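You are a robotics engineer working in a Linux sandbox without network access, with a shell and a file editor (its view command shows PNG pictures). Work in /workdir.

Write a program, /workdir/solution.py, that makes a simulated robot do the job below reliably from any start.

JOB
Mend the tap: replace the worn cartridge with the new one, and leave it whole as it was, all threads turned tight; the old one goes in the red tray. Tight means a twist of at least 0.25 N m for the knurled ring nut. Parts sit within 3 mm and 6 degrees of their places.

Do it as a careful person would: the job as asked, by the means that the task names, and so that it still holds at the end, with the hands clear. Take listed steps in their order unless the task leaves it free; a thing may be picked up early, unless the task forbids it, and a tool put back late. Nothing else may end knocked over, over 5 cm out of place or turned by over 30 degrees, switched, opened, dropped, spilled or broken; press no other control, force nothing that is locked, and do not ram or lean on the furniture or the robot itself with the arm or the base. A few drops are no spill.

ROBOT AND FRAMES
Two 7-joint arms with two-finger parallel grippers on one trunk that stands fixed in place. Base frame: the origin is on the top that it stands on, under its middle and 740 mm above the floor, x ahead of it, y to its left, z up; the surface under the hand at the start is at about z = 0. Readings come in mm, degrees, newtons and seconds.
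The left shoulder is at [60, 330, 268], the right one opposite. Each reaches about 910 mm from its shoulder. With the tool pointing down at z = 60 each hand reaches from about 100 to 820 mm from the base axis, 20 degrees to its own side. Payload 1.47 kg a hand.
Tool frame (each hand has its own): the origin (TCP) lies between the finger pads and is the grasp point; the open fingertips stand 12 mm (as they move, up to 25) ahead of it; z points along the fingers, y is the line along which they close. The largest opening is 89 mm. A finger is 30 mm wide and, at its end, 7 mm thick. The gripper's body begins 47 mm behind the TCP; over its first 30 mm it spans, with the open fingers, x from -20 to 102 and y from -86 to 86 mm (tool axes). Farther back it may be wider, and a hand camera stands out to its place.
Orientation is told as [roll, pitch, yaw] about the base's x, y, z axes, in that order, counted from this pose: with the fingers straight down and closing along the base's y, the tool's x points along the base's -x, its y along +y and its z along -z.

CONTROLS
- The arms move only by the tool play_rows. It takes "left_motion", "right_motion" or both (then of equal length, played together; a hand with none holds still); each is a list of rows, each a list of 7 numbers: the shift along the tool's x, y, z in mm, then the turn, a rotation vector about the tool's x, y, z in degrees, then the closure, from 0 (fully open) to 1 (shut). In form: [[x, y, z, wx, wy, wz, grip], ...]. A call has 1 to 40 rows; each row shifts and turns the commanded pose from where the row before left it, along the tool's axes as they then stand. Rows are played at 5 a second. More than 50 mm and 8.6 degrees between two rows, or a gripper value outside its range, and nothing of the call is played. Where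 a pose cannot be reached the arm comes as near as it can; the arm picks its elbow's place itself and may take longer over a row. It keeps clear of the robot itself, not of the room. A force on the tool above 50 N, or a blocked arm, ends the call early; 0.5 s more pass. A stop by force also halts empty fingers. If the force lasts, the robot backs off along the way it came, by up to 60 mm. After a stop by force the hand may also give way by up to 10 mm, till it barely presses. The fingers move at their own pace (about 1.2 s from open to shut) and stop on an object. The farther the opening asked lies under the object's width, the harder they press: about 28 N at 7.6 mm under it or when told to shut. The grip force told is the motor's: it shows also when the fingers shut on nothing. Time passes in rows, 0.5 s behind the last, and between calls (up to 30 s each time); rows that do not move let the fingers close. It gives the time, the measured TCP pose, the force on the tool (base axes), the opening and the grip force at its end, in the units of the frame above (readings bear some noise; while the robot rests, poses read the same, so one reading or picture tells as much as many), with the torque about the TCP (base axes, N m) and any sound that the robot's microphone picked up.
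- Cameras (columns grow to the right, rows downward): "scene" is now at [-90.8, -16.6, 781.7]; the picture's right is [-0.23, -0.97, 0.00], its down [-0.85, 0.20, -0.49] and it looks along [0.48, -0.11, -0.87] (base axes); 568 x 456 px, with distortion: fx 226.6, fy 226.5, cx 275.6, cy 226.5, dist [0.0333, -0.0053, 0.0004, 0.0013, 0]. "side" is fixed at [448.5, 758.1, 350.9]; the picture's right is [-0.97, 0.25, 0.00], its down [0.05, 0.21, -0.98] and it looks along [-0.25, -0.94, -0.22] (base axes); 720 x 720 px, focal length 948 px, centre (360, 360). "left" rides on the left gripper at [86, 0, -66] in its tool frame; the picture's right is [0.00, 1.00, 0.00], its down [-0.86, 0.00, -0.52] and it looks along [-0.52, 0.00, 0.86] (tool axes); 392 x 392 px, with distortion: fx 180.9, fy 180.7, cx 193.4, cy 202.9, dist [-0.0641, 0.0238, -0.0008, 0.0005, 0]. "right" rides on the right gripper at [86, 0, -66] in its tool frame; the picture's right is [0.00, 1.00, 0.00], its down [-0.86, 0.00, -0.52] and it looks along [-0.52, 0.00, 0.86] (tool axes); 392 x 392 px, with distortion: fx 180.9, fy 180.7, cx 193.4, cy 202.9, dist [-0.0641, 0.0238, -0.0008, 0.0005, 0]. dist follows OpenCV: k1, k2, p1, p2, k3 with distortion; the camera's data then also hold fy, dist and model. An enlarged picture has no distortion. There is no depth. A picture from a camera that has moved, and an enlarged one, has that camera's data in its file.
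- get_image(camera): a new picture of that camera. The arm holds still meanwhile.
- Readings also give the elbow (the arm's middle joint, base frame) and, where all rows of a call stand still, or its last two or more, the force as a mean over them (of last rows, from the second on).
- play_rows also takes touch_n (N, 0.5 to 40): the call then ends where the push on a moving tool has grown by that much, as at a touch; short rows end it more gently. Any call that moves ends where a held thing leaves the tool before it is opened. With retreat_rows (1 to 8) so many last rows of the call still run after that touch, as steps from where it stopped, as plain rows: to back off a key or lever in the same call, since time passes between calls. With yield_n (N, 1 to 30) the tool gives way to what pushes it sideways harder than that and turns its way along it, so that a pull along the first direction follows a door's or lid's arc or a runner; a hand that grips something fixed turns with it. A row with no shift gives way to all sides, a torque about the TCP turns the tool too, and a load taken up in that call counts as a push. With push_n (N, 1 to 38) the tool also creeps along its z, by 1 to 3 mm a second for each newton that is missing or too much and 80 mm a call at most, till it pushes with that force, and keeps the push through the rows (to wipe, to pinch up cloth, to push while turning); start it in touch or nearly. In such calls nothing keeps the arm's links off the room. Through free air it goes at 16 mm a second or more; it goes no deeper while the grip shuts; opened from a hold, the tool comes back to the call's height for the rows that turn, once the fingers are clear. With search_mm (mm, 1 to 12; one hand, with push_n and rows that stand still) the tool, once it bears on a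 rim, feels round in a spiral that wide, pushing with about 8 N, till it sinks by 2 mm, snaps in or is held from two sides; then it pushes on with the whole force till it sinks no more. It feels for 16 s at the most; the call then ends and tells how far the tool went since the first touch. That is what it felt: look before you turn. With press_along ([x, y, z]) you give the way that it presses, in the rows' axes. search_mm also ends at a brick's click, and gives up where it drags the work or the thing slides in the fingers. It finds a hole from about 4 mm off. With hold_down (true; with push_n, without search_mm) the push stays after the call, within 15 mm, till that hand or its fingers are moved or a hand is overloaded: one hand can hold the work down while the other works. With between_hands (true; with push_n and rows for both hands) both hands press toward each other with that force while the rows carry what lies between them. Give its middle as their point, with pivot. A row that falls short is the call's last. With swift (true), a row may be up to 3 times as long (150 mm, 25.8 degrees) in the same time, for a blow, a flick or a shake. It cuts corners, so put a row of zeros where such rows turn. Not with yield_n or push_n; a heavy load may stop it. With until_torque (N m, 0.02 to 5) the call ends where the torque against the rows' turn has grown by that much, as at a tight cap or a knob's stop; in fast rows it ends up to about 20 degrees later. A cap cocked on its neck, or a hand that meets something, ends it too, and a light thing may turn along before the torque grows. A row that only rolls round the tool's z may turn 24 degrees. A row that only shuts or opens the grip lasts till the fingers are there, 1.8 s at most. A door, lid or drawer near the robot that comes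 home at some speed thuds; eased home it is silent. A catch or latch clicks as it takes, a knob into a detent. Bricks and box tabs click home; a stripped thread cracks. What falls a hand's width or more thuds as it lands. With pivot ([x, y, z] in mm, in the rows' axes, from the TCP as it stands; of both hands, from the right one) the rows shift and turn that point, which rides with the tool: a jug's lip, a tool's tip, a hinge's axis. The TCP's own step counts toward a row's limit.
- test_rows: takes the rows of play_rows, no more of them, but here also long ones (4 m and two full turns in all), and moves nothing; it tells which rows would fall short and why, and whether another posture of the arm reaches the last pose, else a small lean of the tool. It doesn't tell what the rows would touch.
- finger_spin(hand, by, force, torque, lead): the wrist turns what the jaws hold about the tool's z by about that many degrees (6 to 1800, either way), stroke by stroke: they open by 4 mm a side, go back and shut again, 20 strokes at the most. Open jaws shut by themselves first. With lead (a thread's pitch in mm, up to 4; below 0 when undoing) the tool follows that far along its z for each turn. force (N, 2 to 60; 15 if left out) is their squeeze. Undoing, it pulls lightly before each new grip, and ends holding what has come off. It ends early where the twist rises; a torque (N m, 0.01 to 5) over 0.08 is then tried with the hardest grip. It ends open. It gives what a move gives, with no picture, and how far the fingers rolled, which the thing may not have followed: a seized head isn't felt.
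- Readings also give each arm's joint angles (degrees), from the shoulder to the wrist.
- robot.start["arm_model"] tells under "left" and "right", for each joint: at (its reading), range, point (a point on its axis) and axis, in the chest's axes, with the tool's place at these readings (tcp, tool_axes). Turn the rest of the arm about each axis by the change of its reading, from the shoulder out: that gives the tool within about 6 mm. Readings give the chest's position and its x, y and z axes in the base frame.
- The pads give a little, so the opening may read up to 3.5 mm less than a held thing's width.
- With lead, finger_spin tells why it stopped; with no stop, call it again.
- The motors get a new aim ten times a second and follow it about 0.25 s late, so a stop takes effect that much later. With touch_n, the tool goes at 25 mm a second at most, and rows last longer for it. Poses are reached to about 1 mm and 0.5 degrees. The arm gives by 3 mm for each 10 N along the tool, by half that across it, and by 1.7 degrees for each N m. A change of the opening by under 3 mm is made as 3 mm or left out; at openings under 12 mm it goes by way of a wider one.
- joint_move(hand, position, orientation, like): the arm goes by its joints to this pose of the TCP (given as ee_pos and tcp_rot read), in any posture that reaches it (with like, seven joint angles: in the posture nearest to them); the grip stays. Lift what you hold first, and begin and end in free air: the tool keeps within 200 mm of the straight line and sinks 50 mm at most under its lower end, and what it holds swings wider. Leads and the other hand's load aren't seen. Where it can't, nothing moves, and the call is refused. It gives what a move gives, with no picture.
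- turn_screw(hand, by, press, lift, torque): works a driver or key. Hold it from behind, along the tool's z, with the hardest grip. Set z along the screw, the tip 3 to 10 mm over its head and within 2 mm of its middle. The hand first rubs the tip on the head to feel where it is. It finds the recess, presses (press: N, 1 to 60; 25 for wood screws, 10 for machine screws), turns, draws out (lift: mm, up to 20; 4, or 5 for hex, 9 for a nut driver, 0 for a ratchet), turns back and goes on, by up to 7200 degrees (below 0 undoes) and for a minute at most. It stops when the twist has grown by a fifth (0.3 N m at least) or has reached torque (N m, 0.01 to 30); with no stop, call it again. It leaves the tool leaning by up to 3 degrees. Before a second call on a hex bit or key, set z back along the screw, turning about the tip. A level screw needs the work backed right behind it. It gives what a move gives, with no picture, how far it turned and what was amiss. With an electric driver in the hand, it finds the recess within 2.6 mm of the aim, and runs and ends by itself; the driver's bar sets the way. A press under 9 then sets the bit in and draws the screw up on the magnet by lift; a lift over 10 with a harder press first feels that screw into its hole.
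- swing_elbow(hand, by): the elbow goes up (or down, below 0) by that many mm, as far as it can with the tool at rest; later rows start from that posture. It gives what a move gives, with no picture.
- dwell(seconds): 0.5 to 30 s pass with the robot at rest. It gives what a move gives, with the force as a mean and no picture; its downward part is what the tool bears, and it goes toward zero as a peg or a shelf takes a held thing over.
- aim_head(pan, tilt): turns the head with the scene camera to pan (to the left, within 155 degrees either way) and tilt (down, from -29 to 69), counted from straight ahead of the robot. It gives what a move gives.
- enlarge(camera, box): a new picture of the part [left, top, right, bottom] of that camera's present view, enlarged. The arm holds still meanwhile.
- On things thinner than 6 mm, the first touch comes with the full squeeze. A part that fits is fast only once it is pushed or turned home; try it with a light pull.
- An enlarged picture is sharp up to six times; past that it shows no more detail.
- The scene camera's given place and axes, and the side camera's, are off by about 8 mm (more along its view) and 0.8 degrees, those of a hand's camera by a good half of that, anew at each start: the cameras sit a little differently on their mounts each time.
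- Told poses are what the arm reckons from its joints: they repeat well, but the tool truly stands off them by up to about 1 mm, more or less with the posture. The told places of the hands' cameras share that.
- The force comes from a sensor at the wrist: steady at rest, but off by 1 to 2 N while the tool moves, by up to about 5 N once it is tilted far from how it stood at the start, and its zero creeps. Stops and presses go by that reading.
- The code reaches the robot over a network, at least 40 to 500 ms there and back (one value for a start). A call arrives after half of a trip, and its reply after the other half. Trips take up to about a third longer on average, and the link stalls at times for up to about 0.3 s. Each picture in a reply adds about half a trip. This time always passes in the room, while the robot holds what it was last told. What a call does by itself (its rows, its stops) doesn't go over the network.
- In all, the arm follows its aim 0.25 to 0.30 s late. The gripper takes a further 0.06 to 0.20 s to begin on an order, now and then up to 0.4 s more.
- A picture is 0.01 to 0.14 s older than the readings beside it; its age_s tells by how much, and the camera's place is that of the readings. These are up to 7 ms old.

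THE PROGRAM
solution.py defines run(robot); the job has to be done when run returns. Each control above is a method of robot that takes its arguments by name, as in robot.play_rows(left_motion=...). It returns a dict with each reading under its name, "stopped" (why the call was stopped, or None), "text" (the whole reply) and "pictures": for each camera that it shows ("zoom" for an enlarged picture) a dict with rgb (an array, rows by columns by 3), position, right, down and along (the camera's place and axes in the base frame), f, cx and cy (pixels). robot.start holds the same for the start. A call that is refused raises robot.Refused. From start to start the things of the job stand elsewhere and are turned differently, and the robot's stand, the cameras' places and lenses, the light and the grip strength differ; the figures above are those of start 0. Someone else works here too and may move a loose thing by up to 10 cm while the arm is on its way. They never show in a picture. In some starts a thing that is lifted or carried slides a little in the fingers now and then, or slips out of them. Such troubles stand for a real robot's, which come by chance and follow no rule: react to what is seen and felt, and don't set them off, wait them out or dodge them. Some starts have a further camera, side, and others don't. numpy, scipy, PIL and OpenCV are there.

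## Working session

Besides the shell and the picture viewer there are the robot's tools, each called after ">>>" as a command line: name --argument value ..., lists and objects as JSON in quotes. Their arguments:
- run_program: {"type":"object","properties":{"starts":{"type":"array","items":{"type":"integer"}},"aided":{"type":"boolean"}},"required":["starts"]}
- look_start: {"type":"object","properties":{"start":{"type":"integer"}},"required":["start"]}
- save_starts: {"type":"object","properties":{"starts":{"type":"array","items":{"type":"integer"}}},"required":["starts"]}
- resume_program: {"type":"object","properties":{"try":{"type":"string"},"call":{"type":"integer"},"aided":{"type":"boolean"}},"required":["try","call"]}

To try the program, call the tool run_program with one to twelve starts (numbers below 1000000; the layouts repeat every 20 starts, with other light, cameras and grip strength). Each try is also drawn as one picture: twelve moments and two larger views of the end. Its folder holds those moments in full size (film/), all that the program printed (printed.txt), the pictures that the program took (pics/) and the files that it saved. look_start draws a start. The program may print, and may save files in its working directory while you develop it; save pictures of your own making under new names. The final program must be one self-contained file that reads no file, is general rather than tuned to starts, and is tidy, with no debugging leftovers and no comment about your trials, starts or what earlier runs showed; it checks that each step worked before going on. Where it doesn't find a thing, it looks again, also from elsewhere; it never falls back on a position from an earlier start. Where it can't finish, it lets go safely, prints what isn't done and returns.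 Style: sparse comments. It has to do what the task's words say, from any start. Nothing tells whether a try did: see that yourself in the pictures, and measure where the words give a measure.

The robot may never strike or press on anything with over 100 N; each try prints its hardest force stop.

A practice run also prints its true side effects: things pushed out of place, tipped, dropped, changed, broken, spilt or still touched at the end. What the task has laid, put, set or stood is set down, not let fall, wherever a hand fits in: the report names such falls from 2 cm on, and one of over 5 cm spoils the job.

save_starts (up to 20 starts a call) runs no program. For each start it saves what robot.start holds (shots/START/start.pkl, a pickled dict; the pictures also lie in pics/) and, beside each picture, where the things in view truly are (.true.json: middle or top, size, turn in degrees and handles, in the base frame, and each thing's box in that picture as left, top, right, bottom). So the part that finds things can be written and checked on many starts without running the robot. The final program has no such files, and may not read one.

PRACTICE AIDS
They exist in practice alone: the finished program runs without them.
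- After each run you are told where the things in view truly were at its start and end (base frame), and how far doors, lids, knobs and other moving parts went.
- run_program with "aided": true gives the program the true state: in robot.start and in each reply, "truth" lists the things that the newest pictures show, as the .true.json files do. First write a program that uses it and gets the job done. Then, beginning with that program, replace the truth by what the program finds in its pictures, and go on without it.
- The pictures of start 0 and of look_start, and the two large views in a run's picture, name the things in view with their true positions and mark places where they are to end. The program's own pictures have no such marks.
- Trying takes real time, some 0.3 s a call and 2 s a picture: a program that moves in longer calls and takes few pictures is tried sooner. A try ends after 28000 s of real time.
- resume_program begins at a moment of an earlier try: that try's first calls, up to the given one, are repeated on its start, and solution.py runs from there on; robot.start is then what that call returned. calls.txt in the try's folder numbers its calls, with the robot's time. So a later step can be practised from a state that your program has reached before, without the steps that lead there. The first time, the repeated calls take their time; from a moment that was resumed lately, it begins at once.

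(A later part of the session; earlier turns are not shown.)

```bash
cd /workdir && ls && wc -l src/*.py && cat mk && cat src/1_geom.py
```

```text
dev
lg
lm.py
mk
mont.py
pics
runs
shots
show.py
solution.py
src
start0
  179 src/1_geom.py
  172 src/2_vision.py
  189 src/3_arm.py
  244 src/4_bench.py
   99 src/5_search.py
  461 src/6_job.py
 1344 total
#!/bin/sh
cd /workdir; cat src/*.py "$@" > solution.py; python3 -c "import ast;ast.parse(open('solution.py').read())"
"""Replace a mixer tap's cartridge. Units: mm, degrees, N.

The left arm does the job and finds everything with its hand camera, by fitting outlines of the parts.
The right arm helps only to pick up a fallen part and to turn it upright.
"""
import contextlib
import functools
import itertools
import math

import cv2
import numpy as np
from scipy import ndimage
from scipy.optimize import least_squares, minimize
from scipy.spatial.transform import Rotation

UP = np.array([0.0, 0.0, 1.0])
FLAT = np.array([1.0, 1.0, 0.0])


class Mishap(Exception):
    """A step went wrong and may be tried again."""


class NoRoom(Mishap):
    """The hand cannot get to a place."""


class GiveUp(Exception):
    """The job cannot be finished."""


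# Geometry

def unit(angle):
    angle = np.radians(angle)
    return np.stack([np.cos(angle), np.sin(angle), 0 * angle], -1)


def bearing(vector):
    return math.degrees(math.atan2(vector[1], vector[0]))


def wrap(angle):
    return (angle + 180) % 360 - 180


def span(vector):
    return np.linalg.norm(np.asarray(vector)[..., :2], axis=-1)


def turned(yaw=0.0, pitch=0.0, roll=0.0):
    return Rotation.from_euler("xyz", [roll, pitch, yaw], degrees=True).as_matrix()


def lattice(xs, ys, zs):
    return np.stack(np.meshgrid(xs, ys, zs, indexing="ij"), -1).reshape(-1, 3).astype(float)


def around(reach, step):
    return step * np.arange(-(reach // step), reach // step + 1)


class Pose:
    def __init__(self, origin, axes=np.eye(3)):
        self.origin, self.axes = np.array(origin, float), axes

    def __call__(self, points):
        return self.origin + np.asarray(points) @ self.axes.T

    def __matmul__(self, other):
        return Pose(self(other.origin), self.axes @ other.axes)

    def inverse(self):
        return Pose(-self.origin @ self.axes, self.axes.T)

    @property
    def heading(self):
        return bearing(self.axes[:, 0])

    @property
    def tilt(self):
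        return math.degrees(math.acos(np.clip(self.axes[2, 2], -1, 1)))


class Solid:
    """A box between two corners in a frame, or the upright cylinder inside that box."""

    def __init__(self, pose, low, high, cylinder=False):
        self.pose, self.back, self.cylinder = pose, pose.inverse(), cylinder
        self.low, self.high = np.array(low, float), np.array(high, float)

    @classmethod
    def post(cls, pose, radius, height):
        return cls(pose, (-radius, -radius, 0), (radius, radius, height), True)

    def gap(self, points):
        local = self.back(points)
        out = np.maximum(self.low - local, local - self.high)
        if self.cylinder:
            out = np.stack([span(local) - self.high[0], out[..., 2]], -1)
        return np.linalg.norm(np.maximum(out, 0), axis=-1) + np.minimum(out.max(-1), 0)

    def corners(self):
        if self.cylinder:
            ring = self.high[0] * unit(np.arange(0, 360, 30))
            return self.pose(np.vstack([ring, ring + self.high[2] * UP]))
        return self.pose(lattice(*zip(self.low, self.high)))


class Shape:
    """A turned part: its (radius, height) profile, plus a handle along x and painted dots.

    smooth: heights at which the profile bends without a crease, so that it shows only from the side.
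    """

    def __init__(self, profile, handle=None, dots=(), smooth=()):
        self.profile, self.dots, self.smooth = np.array(profile, float), dots, smooth
        self.radius, self.height = self.profile.max(0)
        self.handle = Solid(Pose((0, 0, 0)), *handle) if handle else None
        self.skin = np.vstack([r * unit(np.arange(0, 360, 30)) + h * UP for r, h in profile if r > 0])
        if handle:
            (x0, y0, z0), (x1, y1, z1) = handle
            self.skin = np.vstack([self.skin, lattice(np.linspace(x0, x1, 5), (y0, y1), (z0, z1))])
        section = cv2.fillPoly(np.zeros((400, 160), np.uint8), [np.int32(4 * self.profile + [0, 8])], 1)
        self.section = cv2.erode(section, np.ones((5, 5), np.uint8)) > 0

    def solids(self, pose):
        tiers = ((15, 40), (11, 56), (5, 78)) if self is CARTRIDGE else ((self.radius, self.height),)
        solids = [Solid.post(pose, *tier) for tier in tiers]
        return solids + ([Solid(pose, self.handle.low, self.handle.high)] if self.handle else [])

    def laid(self, point, axes):
        """The pose in which the part, so turned, rests with its middle over a point."""
        return Pose(point - self.height / 2 * axes[:, 2] * FLAT - (self.skin @ axes[2]).min() * UP, axes)

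    def middle(self, pose):
        return pose(self.height / 2 * UP)

    def contains(self, points):
        rows = np.clip(4 * points[..., 2] + 8, 0, 399).astype(int)
        inside = self.section[rows, np.clip(4 * span(points), 0, 159).astype(int)]
        return inside | (self.handle.gap(points) < -0.5) if self.handle else inside

    def outline(self, eye):
        """Points on the edges that an eye sees, and the edges' directions, in the part's frame."""
        points, directions, lines = [], [], []
        rings = [(0, r, h) for r, h in self.profile if r > 0] + list(self.dots)
        for side, radius, height in rings:
            angles = np.linspace(0, 360, max(14, int(2.5 * radius)), endpoint=False)
            if height in self.smooth:
                ray = eye - height * UP
                angles = angles[unit(angles) @ ray - radius < 0.45 * np.linalg.norm(ray)]
            points.append(radius * unit(angles) + [0, side, height])
            directions.append(unit(angles + 90))
        for (r0, h0), (r1, h1) in zip(self.profile, self.profile[1:]):
            if h0 - h1 > 5 and abs(r0 - r1) < 1 and span(eye) > r0 > 0:
                for sign in (-1, 1):
                    rim = r0 * unit(bearing(eye) + sign * math.degrees(math.acos(r0 / span(eye))))
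                    lines.append((rim + h0 * UP, rim + h1 * UP))
        if self.handle:
            lines += [(a, b) for a, b in itertools.combinations(self.handle.corners(), 2)
                      if np.count_nonzero(a - b) == 1 and max(a[0], b[0]) > 2 * self.radius]
        for a, b in lines:
            length = np.linalg.norm(b - a)
            points.append(np.linspace(a, b, int(length / 3) + 3)[1:-1])
            directions.append(np.tile((b - a) / length, (len(points[-1]), 1)))
        points, directions = np.vstack(points), np.vstack(directions)
        rays = (eye - points) / np.linalg.norm(eye - points, axis=1, keepdims=True)
        seen = ~self.contains(points + rays * np.geomspace(1, 90, 40)[:, None, None]).any(0)
        return points[seen], directions[seen]


LEVER = Shape([(0, 27), (18.9, 27), (21.1, 22.3), (21.1, 15.4), (20.9, 0), (0, 0)],
              handle=((18, -9.5, 20.2), (87, 9.5, 26)), dots=((4, 2.8, 27), (-4, 2.8, 27)), smooth=(22.3, 15.4))
DOME = Shape([(11.9, 32.9), (22.4, 30.5), (26.1, 23.8), (25.7, 0), (23.5, 0), (23.5, 23), (21, 29)])
NUT = Shape([(12.5, 17.8), (22.2, 17.6), (22.2, 0), (19, 0), (19, 15), (11.7, 16.4)])
CARTRIDGE = Shape([(0, 77.8), (4.2, 77.8), (5.1, 76.5), (5.1, 55.6), (10, 55.6), (11.1, 54), (11.1, 40),
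                   (14.9, 40), (14.9, 1.6), (0, 0)])
```

```bash
cd /workdir && cat src/2_vision.py
```

```text
# Vision

class View:
    """A picture whose camera is corrected by a mounting error: a shift and a turn in its own axes."""

    def __init__(self, picture, error, green):
        self.picture, self.green = picture, green
        axes = np.array([picture["right"], picture["down"], picture["along"]], float).T
        self.camera = Pose(picture["position"], axes) @ Pose(error[:3], turned(*error[:2:-1]))
        self.eye, self.axes = self.camera.origin, self.camera.axes
        self.fields = {}

    def project(self, points):
        local = (np.asarray(points) - self.eye) @ self.axes
        depth = np.maximum(local[..., 2], 1)
        x, y = np.clip(local[..., 0] / depth, -2, 2), np.clip(local[..., 1] / depth, -2, 2)
        if "dist" in self.picture:
            k1, k2, p1, p2, k3 = self.picture["dist"]
            r2 = x * x + y * y
            gain = 1 + r2 * (k1 + r2 * (k2 + r2 * k3))
            x, y = (x * gain + 2 * p1 * x * y + p2 * (r2 + 2 * x * x),
                    y * gain + 2 * p2 * x * y + p1 * (r2 + 2 * y * y))
        f = self.picture["f"]
        return np.stack([f * x + self.picture["cx"], self.picture.get("fy", f) * y + self.picture["cy"]], -1)

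    def scale(self, point):
        return self.picture["f"] / ((point - self.eye) @ self.axes[:, 2])

    def sample(self, image, points):
        """Values of an image under a two-dimensional array of points; zero outside the picture."""
        return cv2.remap(np.float32(image), np.float32(self.project(points)), None, cv2.INTER_LINEAR)

    def logs(self, blur):
        return np.log(cv2.GaussianBlur(np.float32(self.picture["rgb"]), (0, 0), blur) + 8)

    def tint(self):
        logs = self.logs(0.8)
        return np.dstack([logs[..., 0] - logs[..., 1], logs[..., 2] - logs[..., 1]]) - self.green

    def table_tint(self):
        """The tint of the table, which is the least red of the large surfaces."""
        tints = self.tint()[:220].reshape(-1, 2)
        rough = np.median(tints[tints[:, 0] < np.percentile(tints[:, 0], 20)], 0)
        return np.median(tints[span(tints - rough) < 0.1], 0)

    def colour(self, name):
        red, blue = np.moveaxis(self.tint(), -1, 0)
        return {"table": np.hypot(red - 0.02, blue - 0.01) < 0.09,
                "paper": np.hypot(red - 0.16, blue - 0.13) < 0.09,
                "wood": (abs(red - 0.34) < 0.13) & (abs(blue + 0.21) < 0.18),
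                "red": (red > 0.45) & (blue > -0.15),
                "blue": blue - red > 0.35,
                "brass": (blue < -0.45) & (red > 0.1)}[name]

    def edges(self, blur):
        """Edge direction as a unit vector at twice its angle, so that light and dark sides agree."""
        if blur not in self.fields:
            logs = self.logs(1.4)
            gx, gy = cv2.Sobel(logs, -1, 1, 0) / 8, cv2.Sobel(logs, -1, 0, 1) / 8
            xx, yy, xy = (gx * gx).sum(2), (gy * gy).sum(2), (gx * gy).sum(2)
            field = np.dstack([yy - xx, -2 * xy]) / (xx + yy + 0.03 ** 2)[..., None]
            self.fields[blur] = cv2.GaussianBlur(field, (0, 0), blur)
        return self.fields[blur]

    def bare(self, colour):
        """Where a surface of this colour shows with nothing on it, not even chrome that mirrors it."""
        return ndimage.binary_erosion(self.colour(colour) & (span(self.edges(0.8)) < 0.4), iterations=4)

    def agreement(self, outline, pose, shifts, blur):
        """How well the picture's edges follow an outline at a pose, for each of the shifts."""
        points = pose(outline[0])
        along = self.project(points + 0.1 * outline[1] @ pose.axes.T) - self.project(points)
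        angle = 2 * np.arctan2(along[:, 1], along[:, 0])
        found = self.sample(self.edges(blur), points + shifts[:, None])
        return (found[..., 0] @ np.cos(angle) + found[..., 1] @ np.sin(angle)) / len(points)


def fits(views, shape, guesses, reach, frees):
    """Poses near the guesses that fit the views best, each with a score from 0 to 1.

    Each entry of frees names what is refined: shifts along x, y, z and turns a, b, c about them.
    """
    def outlines(pose):
        return [shape.outline(pose.inverse()(view.eye)) for view in views]

    def scores(lines, pose, shifts, blur):
        return np.mean([view.agreement(line, pose, shifts, blur) for view, line in zip(views, lines)], 0)

    def varied(pose, free, values):
        change = np.zeros(6)
        change[["xyzabc".index(name) for name in free]] = values
        turn = Rotation.from_rotvec(np.radians(2 * change[3:])).as_matrix()
        return Pose(pose.origin + change[:3], turn @ pose.axes)

    def refine(pose, free):
        for blur, size in ((coarse, step), (0.8, 0.5)):
            lines = outlines(pose)
            simplex = size * np.vstack([np.zeros(len(free)), np.eye(len(free))])
            best = minimize(lambda x: -scores(lines, varied(pose, free, x), np.zeros((1, 3)), blur)[0], simplex[0],
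                            method="Nelder-Mead", bounds=[(-10, 10)] * len(free),
                            options=dict(initial_simplex=simplex, xatol=0.05, fatol=1e-3))
            pose = varied(pose, free, best.x)
        return pose, -best.fun

    step, coarse = (1.5, 2.5) if max(reach) <= 12 else (2.5, 5)
    shifts = lattice(*(around(r, step) for r in reach))
    rough = []
    for guess in guesses:
        values = scores(outlines(guess), guess, shifts, coarse)
        rough.append((Pose(guess.origin + shifts[values.argmax()], guess.axes), values.max()))
    rough.sort(key=lambda item: -item[1])
    return [refine(pose, free) for pose, _ in rough[:4 + len(rough) // 40] for free in frees]


def best_of(scored):
    return max(scored, key=lambda item: item[1])


def fit(views, shape, guesses, reach, free):
    return best_of(fits(views, shape, guesses, reach, [free]))


def find_lug(view, pose):
    """The cartridge's pose turned so that x points at its red lug, or None if no lug shows."""
    lug = lattice((15.5, 16.7, 17.8), np.linspace(-2.2, 2.2, 7), (32, 35, 38, 40))
    points = np.array([pose(lug @ turned(angle).T) for angle in range(360)])
    red = view.sample(np.clip(view.tint()[..., 0] / 0.5, 0, 1) * ~view.colour("brass"), points).mean(1)
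    contrast = red - np.maximum(np.roll(red, 25), np.roll(red, -25))
    peak = int(ndimage.gaussian_filter1d(contrast, 2, mode="wrap").argmax())
    return Pose(pose.origin, pose.axes @ turned(peak)) if contrast[peak] > 0.35 else None


class Plan:
    """Colours of several views laid on a level plane, except where a sheet stands in the way."""

    STEP = 4
    XS, YS = np.arange(-100, 860, STEP), np.arange(-700, 700, STEP)

    def __init__(self, views, height, sheet=None):
        self.views, self.sheet = views, sheet
        self.points = lattice(self.XS, self.YS, [height]).reshape(len(self.XS), len(self.YS), 3)

    def visible(self, view):
        if not self.sheet:
            return True
        eye, points = self.sheet.back(view.eye), self.sheet.back(self.points)
        share = np.clip(eye[0] / (eye[0] - points[..., :1] + 1e-9), 0, 1)
        return self.sheet.gap(self.sheet.pose(eye + share * (points - eye))) > 1

    def layer(self, colour):
        return np.max([view.sample(view.colour(colour), self.points) * self.visible(view) for view in self.views], 0)

    def match(self, patches, headings, region, least):
        """The pose at which patches (colour, weight, x0, x1, half width) collect most, or None if too little."""
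        offsets = around(260, self.STEP)
        window = lattice(offsets, offsets, [0]).reshape(len(offsets), len(offsets), 3)
        layers = {colour: self.layer(colour) for colour, *_ in patches}
        allowed, best = region.gap(self.points) <= 0, (None, least)
        for heading in headings:
            x, y = window @ unit(heading), window @ unit(heading + 90)
            total = 0
            for colour, weight, x0, x1, half in patches:
                kernel = np.float32((x > x0) & (x < x1) & (abs(y) < half))
                total = total + cv2.filter2D(layers[colour], -1, kernel * weight / kernel.sum())
            total = np.where(allowed, total, -1)
            if total.max() > best[1]:
                near = ndimage.label(total > total.max() - 0.01)[0]
                place = self.points[near == near.flat[total.argmax()]].mean(0) * FLAT
                best = Pose(place, turned(heading)), total.max()
        return best[0]
```

```bash
cd /workdir && cat src/3_arm.py src/4_bench.py
```

```text
# Arms. A stance is a hand's place with its yaw, pitch and roll; the yaw counts whole turns of the wrist.
# A hand's frame is its tool frame turned upright, so that its camera stands out along -x.

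TOOL = np.diag([-1.0, 1.0, -1.0])
SHOULDER = np.array([60.0, 330.0, 0.0])
EYE, WRIST = np.array([-86.0, 0.0, 66.0]), 250 * UP
REACH = 690
WIDEST = 88.8
FINGERTIPS = 25
SLACK = 13


def stance(point, yaw, pitch=0.0, roll=0.0):
    return np.array([*point, yaw, pitch, roll])


def frame(place):
    return Pose(place[:3], turned(*place[3:]))


def raised(place, by):
    return place + stance(by * UP, 0)


def backed(place, by):
    return stance(frame(place)(by * UP), *place[3:])


def carried(place, old, new):
    """A stance moved along with a thing that went from an old pose to a new one."""
    change = new @ old.inverse()
    return stance(change(place[:3]), place[3] + change.heading, place[4])


def yaws(first=0.0, step=15):
    return first + np.arange(-360, 450, step)


def hand_boxes(opening):
    """Corners of boxes round a hand's body, camera, wrist and fingers, in the hand's frame."""
    boxes = [((-20, -45, 47), (20, 45, 77)), ((-38, -50, 77), (38, 50, 200)), ((-104, -20, 47), (-70, 20, 100)),
             ((-50, -50, 200), (50, 50, 300))]
    for out, low, high in ((12, -24, 2), (24, 2, 42), (42, 42, 77)):
        boxes += [((-15, y, low), (15, y + out, high)) for y in (opening / 2, -opening / 2 - out)]
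    return boxes


@functools.lru_cache
def hull(opening):
    """Points on those boxes."""
    return np.vstack([lattice(*(np.linspace(a, b, 2 + int(b - a > 25) + int(b - a > 80)) for a, b in zip(*box)))
                      for box in hand_boxes(opening)])


class Arm:
    def __init__(self, robot, side):
        self.robot, self.side, self.reply = robot, side, robot.start
        self.sign = 1 if side == "left" else -1
        self.shoulder = SHOULDER * [1, self.sign, 1]
        self.opening, self.sounds = min(self.width, WIDEST), ""
        self.error, self.green, self.lens = np.zeros(6), None, None
        self.held = self.hold = None
        self.aim = stance(self.position, self.easy_yaw(self.position) + self.sign * self.read("joint angles")[6])
        self.aim = self.measured

    def easy_yaw(self, point):
        """The yaw at which the wrist stands in the middle of its range."""
        return 180 * self.sign + bearing(point[:3] - self.shoulder)

    def read(self, name):
        return np.array(self.reply[f"{self.side}_{name}"], float)

    @property
    def position(self):
        return self.read("ee_pos")

    @property
    def force(self):
        return self.read("contact_force")

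    @property
    def width(self):
        return float(self.read("gripper_width"))

    @property
    def measured(self):
        roll, pitch, yaw = self.read("tcp_rot")
        return np.array([*self.position, self.aim[3] + wrap(yaw - self.aim[3]), pitch, roll])

    @property
    def hand(self):
        return frame(self.measured)

    def solids(self):
        forearm = np.linspace(self.hand(WRIST), self.read("elbow"), 5)
        return ([Solid(self.hand, *box) for box in hand_boxes(self.width)]
                + [Solid.post(Pose(point - 45 * UP), 45, 90) for point in forearm])

    def call(self, control, **arguments):
        reply = getattr(self.robot, control)(**arguments)
        self.reply = {**self.reply, **reply}
        self.sounds += reply["text"].partition("heard:")[2].split("\n")[0]
        return reply

    def rows(self, start, goal, step, turn):
        change = goal - start
        count = math.ceil(max(np.linalg.norm(change[:3]) / step, np.abs(change[3:]).sum() / turn, 1))
        frames = [frame(place) for place in np.linspace(start, goal, count + 1)]
        moves = [before.inverse() @ after for before, after in zip(frames, frames[1:])]
        return [[*TOOL @ move.origin, *TOOL @ Rotation.from_matrix(move.axes).as_rotvec(degrees=True),
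                 1 - self.opening / WIDEST] for move in moves]

    def can_follow(self, places):
        legs = zip([self.aim, *places], places)
        rows = [row for start, goal in legs for row in self.rows(start, goal, 120, 45)]
        return "fall short" not in self.robot.test_rows(**{f"{self.side}_motion": rows})["text"]

    def move(self, goal, step=35, turn=8, hold=0, **guard):
        """Go straight to a stance. True if the guard, a touch or a twist, ended the move."""
        rows = self.rows(self.aim, goal, step, turn) + self.rows(goal, goal, step, turn) * hold
        for first in range(0, len(rows), 40):
            reply = self.call("play_rows", **{f"{self.side}_motion": rows[first:first + 40]}, **guard)
            self.aim = self.aim + (goal - self.aim) * min(1, 40 / (len(rows) - first))
            if reply["stopped"]:
                self.aim = self.measured
                if guard and "asked" in reply["stopped"]:
                    return True
                if "left the tool" in reply["stopped"] and self.opening > 0:
                    return self.move(goal, step, turn, hold, **guard)
                raise Mishap(reply["stopped"])
        return False

    def reach(self, goal, within=0.5, **pace):
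        """Go to a stance in free air, and correct by the readings."""
        self.move(goal, hold=1, **pace)
        for _ in range(2):
            if np.abs(self.measured - goal).max() < within:
                return
            self.aim = self.measured
            self.move(goal, hold=1, **pace)
        if np.abs(self.measured - goal).max() > within + 2:
            self.aim = self.measured
            raise Mishap("the arm fell short")

    def rest(self, rows=1):
        self.move(self.aim, hold=rows - 1)

    def jaws(self, opening):
        self.opening = min(opening, WIDEST)
        self.rest(3)

    def bear(self, height, limit, zero):
        """Push or pull toward a height in small steps, giving way sideways, up to a force or a sound."""
        way, heard = np.sign(height - self.position[2]), self.sounds
        for _ in range(45):
            force = self.force - zero
            if way * (height - self.position[2]) < 0.3 or abs(force[2]) > limit or self.sounds != heard:
                return
            self.move(self.aim + stance(0.1 * force * FLAT + 2 * way * UP, 0), hold=2)

    def relax(self):
        self.move(self.measured, hold=1)

    def raise_elbow(self):
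        """Bring the elbow back over the line from shoulder to wrist when it has drifted sideways."""
        if abs((self.read("elbow") - self.shoulder) @ unit(self.easy_yaw(self.hand(WRIST)) + 90)) > 70:
            self.call("swing_elbow", hand=self.side, by=150)

    def view(self, picture):
        return View(picture, self.error, self.green)

    def look(self):
        picture = self.call("get_image", camera=self.side)["pictures"][self.side]
        self.lens = picture, self.hand
        if self.green is None:
            self.green = View(picture, self.error, 0).table_tint()
        return self.view(picture)

    def zoom(self, centre, half):
        """An enlarged view of so many mm round a point."""
        picture, hand = self.lens
        view, point = self.view(picture), hand(self.hand.inverse()(centre))
        size = min(picture["rgb"].shape[:2])
        half = int(np.clip(half * view.scale(point), 20, size // 2))
        x, y = (int(np.clip(value, half, size - half)) for value in view.project(point))
        reply = self.call("enlarge", camera=self.side, box=[x - half, y - half, x + half, y + half])
        return self.view(reply["pictures"]["zoom"])


# The bench

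CEILING = 330
CRUISE = 100
OUTLOOKS = ((300, 100, 20), (230, -20, 0), (260, -60, 200), (330, 220, 200), (420, -20, 110), (400, 250, 60))
BOARD = (("wood", 2, -56, 56, 71), ("wood", -1.5, -90, 90, 105))
TRAY = (("red", 2, -66, 66, 51), ("red", -1.7, -86, 86, 71))
LEAFLET = (("paper", 1, 0, 30, 210), ("table", 1, -30, -4, 240), ("table", -3, 0, 30, 210), ("table", 2, 0, 30, 250))
BLUE_BODY = (("blue", 1, -12, 12, 12),)
BOARD_TOP, TRAY_FLOOR = 15, 4
BACK_WALL, SIDE_WALL = 450, 685  # room behind the tap and to its right
BASE = Pose((0, 0, 0))
ROBOT = (Solid.post(Pose(SHOULDER), 66, 340), Solid.post(Pose(SHOULDER * [1, -1, 1]), 66, 340),
         Solid.post(BASE, 54, 45), Solid(BASE, (-80, -28, 0), (80, 28, 110)), Solid(BASE, (-95, -25, 0), (15, 25, 800)))


class Part:
    """seat: height of its foot on the tap. grip: height of the TCP over its foot. width: what the jaws then read.

    facing: for a part that must point along the spout, its best heading in the hand.
    tips: the opening with which the fingertips press on its top.
    likeness: the score from which a fit is sure to be this part.
    """

    def __init__(self, name, shape, seat, grip, width, facing=None, tips=4):
        self.name, self.shape, self.seat, self.grip, self.width = name, shape, seat, grip, width
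        self.facing, self.tips, self.opening, self.pose = facing, tips, width + 19, None
        self.likeness = {CARTRIDGE: 0.36, LEVER: 0.52}.get(shape, 0.58)


class Bench:
    """What is known of the work place, and how the left hand gets about in it and looks at it."""

    def __init__(self, robot):
        self.arm = self.left = Arm(robot, "left")
        self.right = Arm(robot, "right")
        self.troubles = (Mishap, GiveUp, robot.Refused)
        self.lever = Part("lever", LEVER, 144, 23, 41.6, facing=0, tips=12)
        self.dome = Part("dome", DOME, 105, 26, 51.3, tips=23)
        self.nut = Part("ring nut", NUT, 108, 24, 44.4)
        self.worn = Part("worn cartridge", CARTRIDGE, 82, 67, 21.7)
        self.new = Part("new cartridge", CARTRIDGE, 82, 67, 21.7, facing=165)
        self.parts = (self.lever, self.dome, self.nut, self.worn, self.new)
        self.tap = self.tray = self.leaflet = None
        self.snags = []  # where the fingertips met something unknown

    @property
    def other(self):
        return self.right if self.arm is self.left else self.left

    def seat(self, part):
        return self.tap @ Pose(part.seat * UP)

    def on_tap(self, point):
        return span(point[:3] - self.tap.origin) < 8

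    def in_tray(self, points):
        return (np.abs(self.tray.inverse()(points))[..., :2] < (62, 47)).all(-1)

    def floor(self, points):
        """Height of the surface under points: the board, the tray or the table."""
        on_board = (np.abs(self.tap.inverse()(points))[..., :2] < (56, 71)).all(-1)
        return BOARD_TOP * on_board + TRAY_FLOOR * self.in_tray(points)

    def solids(self, part=None, tap=True):
        """All known things but the part; without tap, not the tap and what is on it either."""
        solids = [*ROBOT] + ([self.leaflet] if self.leaflet else [])
        if self.tap:
            solids += [Solid(self.tap, (-2000, -2000, 0), (-BACK_WALL, 2000, 2000)),
                       Solid(self.tap, (-2000, SIDE_WALL, 0), (2000, 2000, 2000))]
        if self.tray:
            solids += [Solid(self.tray @ Pose((0, 0, 0), turned(side)), (x - 6, -y - 5, 0), (x + 6, y + 5, 25))
                       for side, x, y in ((0, 64, 50), (90, 49, 65), (180, 64, 50), (270, 49, 65))]
        if self.tap and tap:
            solids += [Solid(self.tap, (-56, -71, 0), (56, 71, 10)), Solid(self.tap, (-12, -86, 0), (12, 86, 10)),
                       Solid.post(self.tap, 26, 117), Solid(self.tap, (0, -12, 40), (124, 12, 82))]
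        for other in self.parts:
            if other.pose and other not in (part, self.left.held, self.right.held) and (tap or not self.on_tap(other.pose.origin)):
                solids += other.shape.solids(other.pose)
        return solids

    def room(self, points, part=None, tap=True):
        """The least gap between known things and each row of points."""
        return np.min([solid.gap(points).min(-1) for solid in self.solids(part, tap)], 0)

    def opening(self, place, part):
        """How wide the jaws must stand at a stance to clear the part."""
        if self.arm.held:
            return round(min(self.arm.width + SLACK, WIDEST))
        x, y, z = (frame(place).inverse() @ (part.pose or BASE))(part.shape.skin).T
        between = (abs(x) < 20) & (z > -FINGERTIPS - 3)
        return round(min(2 * abs(y[between]).max() + SLACK, WIDEST) if between.any() else self.arm.opening)

    def hand_room(self, place, part):
        hand, solids = frame(place), self.solids(part, not self.on_tap(place)) + self.snags
        opening, corners = self.opening(place, part), np.vstack([solid.corners() for solid in solids])
        gaps = [Solid(hand, *box).gap(corners).min() for box in hand_boxes(opening)]
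        return min(*gaps, *(solid.gap(hand(hull(opening))).min() for solid in solids))

    def ways(self, goal):
        """Ways to a stance past all known things, best first: where to rise to, a midway stance, where to sink from."""
        arm, start = self.arm, self.arm.aim
        body = hull(round(max(arm.opening, arm.width)))
        if arm.held:
            body = np.vstack([body, arm.hold(arm.held.shape.skin)])
        solids = self.solids() + [solid for solid in self.other.solids() if solid.gap(frame(start)(body)).min() > 10]
        for lowest in sorted({start[2], goal[2]}, reverse=True):
            ways = []
            for middle in ((start + goal) / 2, np.r_[start[:3], goal[3:]], np.r_[goal[:3], start[3:]]):
                path = np.vstack([np.linspace(start, middle, 8), np.linspace(middle, goal, 8)])
                swept = np.vstack([frame(raised(place, -place[2]))(body) for place in path])
                for height in np.linspace(lowest, max(lowest, CEILING), 16):
                    high = height + swept[:, 2].min() > (CRUISE if span(goal - start) > 25 else 20)
                    if high and all(solid.gap(swept + height * UP).min() > 10 for solid in solids):
                        ways.append([raised(place, height - place[2]) for place in (start, middle, goal)])
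                        break
            yield from sorted(ways, key=lambda way: way[0][2] // 40)

    def travel(self, goal, onward=()):
        """Go up, across and down to a stance. False if there is no way that the arm can follow."""
        arm = self.arm
        for rise, middle, over in self.ways(goal):
            if arm.can_follow([rise, middle, over, goal, *onward]):
                straight = np.allclose(middle, (rise + over) / 2)
                for place in [rise, over] if straight else [rise, middle, over]:
                    if np.abs(place - arm.aim).max() > 1:
                        arm.move(place, step=self.pace)
                arm.raise_elbow()
                arm.reach(goal, within=1.5, step=self.pace)
                return True
        return False

    @property
    def pace(self):
        return 15 if self.arm.held or self.arm is self.right else 35

    def approach(self, options, lift, part):
        """Travel to a height over the best of some (stance, cost) options that has room and is in reach."""
        ranked = []
        for goal, cost in options:
            strain = abs(goal[3] - self.arm.easy_yaw(goal))
            wrist = frame(goal)(WRIST) - self.arm.shoulder
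            if strain < 165 and span(wrist) < REACH and abs(bearing(wrist)) < 105:
                room = self.hand_room(goal, part)
                if room > 3:
                    ranked.append((cost + 3 * max(0, 25 - room) + 0.05 * strain + max(0, strain - 130), goal))
        for _, goal in sorted(ranked, key=lambda item: item[0])[:25]:
            if not self.arm.held:
                self.arm.opening = self.opening(goal, part)
            if self.travel(raised(goal, lift), [goal]):
                return goal
        raise NoRoom("the hand has no room")

    def sight(self, part, guess, reach, free="xy", view=None):
        """The part's pose near a guess as the camera sees it now, or None."""
        view = view or self.arm.zoom(part.shape.middle(guess), 45 + reach[0] / 2)
        turns, free = (around(max(8, reach[0]), 8), free + "c") if part is self.lever else ((0,), free)
        pose, score = fit([view], part.shape, [Pose(guess.origin, turned(t) @ guess.axes) for t in turns], reach, free)
        return pose if score > 0.3 else None

    def sweep(self):
        """Wide views of the bench, one more each time."""
        views = []
        for x, y, yaw in OUTLOOKS:
            if self.travel(stance((x, y, CEILING), yaw)):
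                views.append(self.arm.look())
                yield views

    def stow(self, arm):
        """Put an empty hand out of the other one's way."""
        active, self.arm = self.arm, arm
        side = np.clip(self.tap.origin[1] - SIDE_WALL + 180, -420, -260)
        home = stance((290, 400, CEILING), 180) if arm is self.left else stance((470, side, CEILING), -40)
        try:
            if not self.travel(home):
                raise NoRoom(f"the {arm.side} hand cannot make way")
        finally:
            self.arm = active

    def use(self, arm):
        if arm is not self.arm:
            self.stow(self.arm)
            self.arm = arm

    def survey(self):
        """Find the tap, the leaflet, the tray and the new cartridge."""
        self.right.opening = 0
        self.right.move(raised(self.right.aim, CEILING - self.right.aim[2]))
        if self.right.aim[1] > -60:
            self.right.move(stance((470, -60, CEILING), -15))
        self.right.move(stance((470, -260, CEILING), -40))
        self.left.move(raised(self.left.aim, CEILING - self.left.aim[2]))
        for views in self.sweep():
            if len(views) >= 3 and self.lay_out(views):
                break
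        if not (self.tap and self.tray):
            raise GiveUp("the tap or the tray was not found")
        self.calibrate()
        self.stow(self.right)
        self.lay_out([self.arm.view(view.picture) for view in views], tap=self.tap)
        for part in (self.lever, self.dome, self.nut, self.worn):
            part.pose = self.seat(part)

    def lay_out(self, views, tap=None):
        plan = Plan(views, 0)
        foot = plan.match(LEAFLET, range(-45, 46, 3), Solid(BASE, (200, -250, -1), (700, 550, 50)), 1.5)
        if foot:
            self.leaflet = Solid(foot @ Pose((-10, 0, 0), turned(pitch=27)), (0, -225, -100), (200, 225, 305))
        region = Solid(BASE, (-40, -400, -1), (570, 500, 50))
        self.tap = tap or Plan(views, BOARD_TOP, self.leaflet).match(BOARD, range(150, 211, 6), region, 0.6)
        self.tray = Plan(views, 14, self.leaflet).match(TRAY, range(0, 180, 10), region, 0.6) or self.tray
        self.new.pose = Plan(views, 22, self.leaflet).match(BLUE_BODY, [0], region, 0.3) or self.new.pose
        return self.leaflet and self.tap and self.tray and self.new.pose

    def calibrate(self):
        """Find the tap's axis and the camera's mounting error from the lever, seen from all round."""
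        def misfit(values):
            seat = Pose((*values[6:8], self.lever.seat), turned(values[8]))
            misses = [values[:3] / 5, values[3:6] / 0.6]
            for picture, seen in sightings:
                camera = View(picture, values[:6], 0).camera
                pose = camera @ seen
                miss = (pose(top) - seat(top)) @ camera.axes
                ray = seen(top) / np.linalg.norm(seen(top))
                misses += [np.cross(miss, ray) / 0.3, [miss @ ray / 2, wrap(pose.heading - seat.heading) / 0.8]]
            return np.concatenate(misses)

        top, sightings, easy = self.lever.shape.height * UP, [], self.arm.easy_yaw(self.tap.origin)
        values = np.r_[self.arm.error, self.tap.origin[:2], self.tap.heading]
        for height, turn in ((285, 110), (210, 110), (210, 40), (210, -40), (210, -110), (285, -110), (250, 0)):
            self.lever.pose = self.seat(self.lever)
            if not self.travel(stance(self.tap(height * UP), easy + turn)):
                continue
            reach = (6, 6, 6) if sightings else (35, 35, 10)
            view = self.arm.zoom(self.lever.pose(top / 2), 45 + reach[0])
            pose = self.sight(self.lever, self.lever.pose, reach, "xyz", view)
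            if pose:
                sightings.append((view.picture, view.camera.inverse() @ pose))
                values = least_squares(misfit, values, loss="soft_l1").x
                self.arm.error, self.tap = values[:6], Pose((*values[6:8], 0), turned(values[8]))
        if len(sightings) < 4:
            raise GiveUp("the tap's lever was not seen well enough")
```

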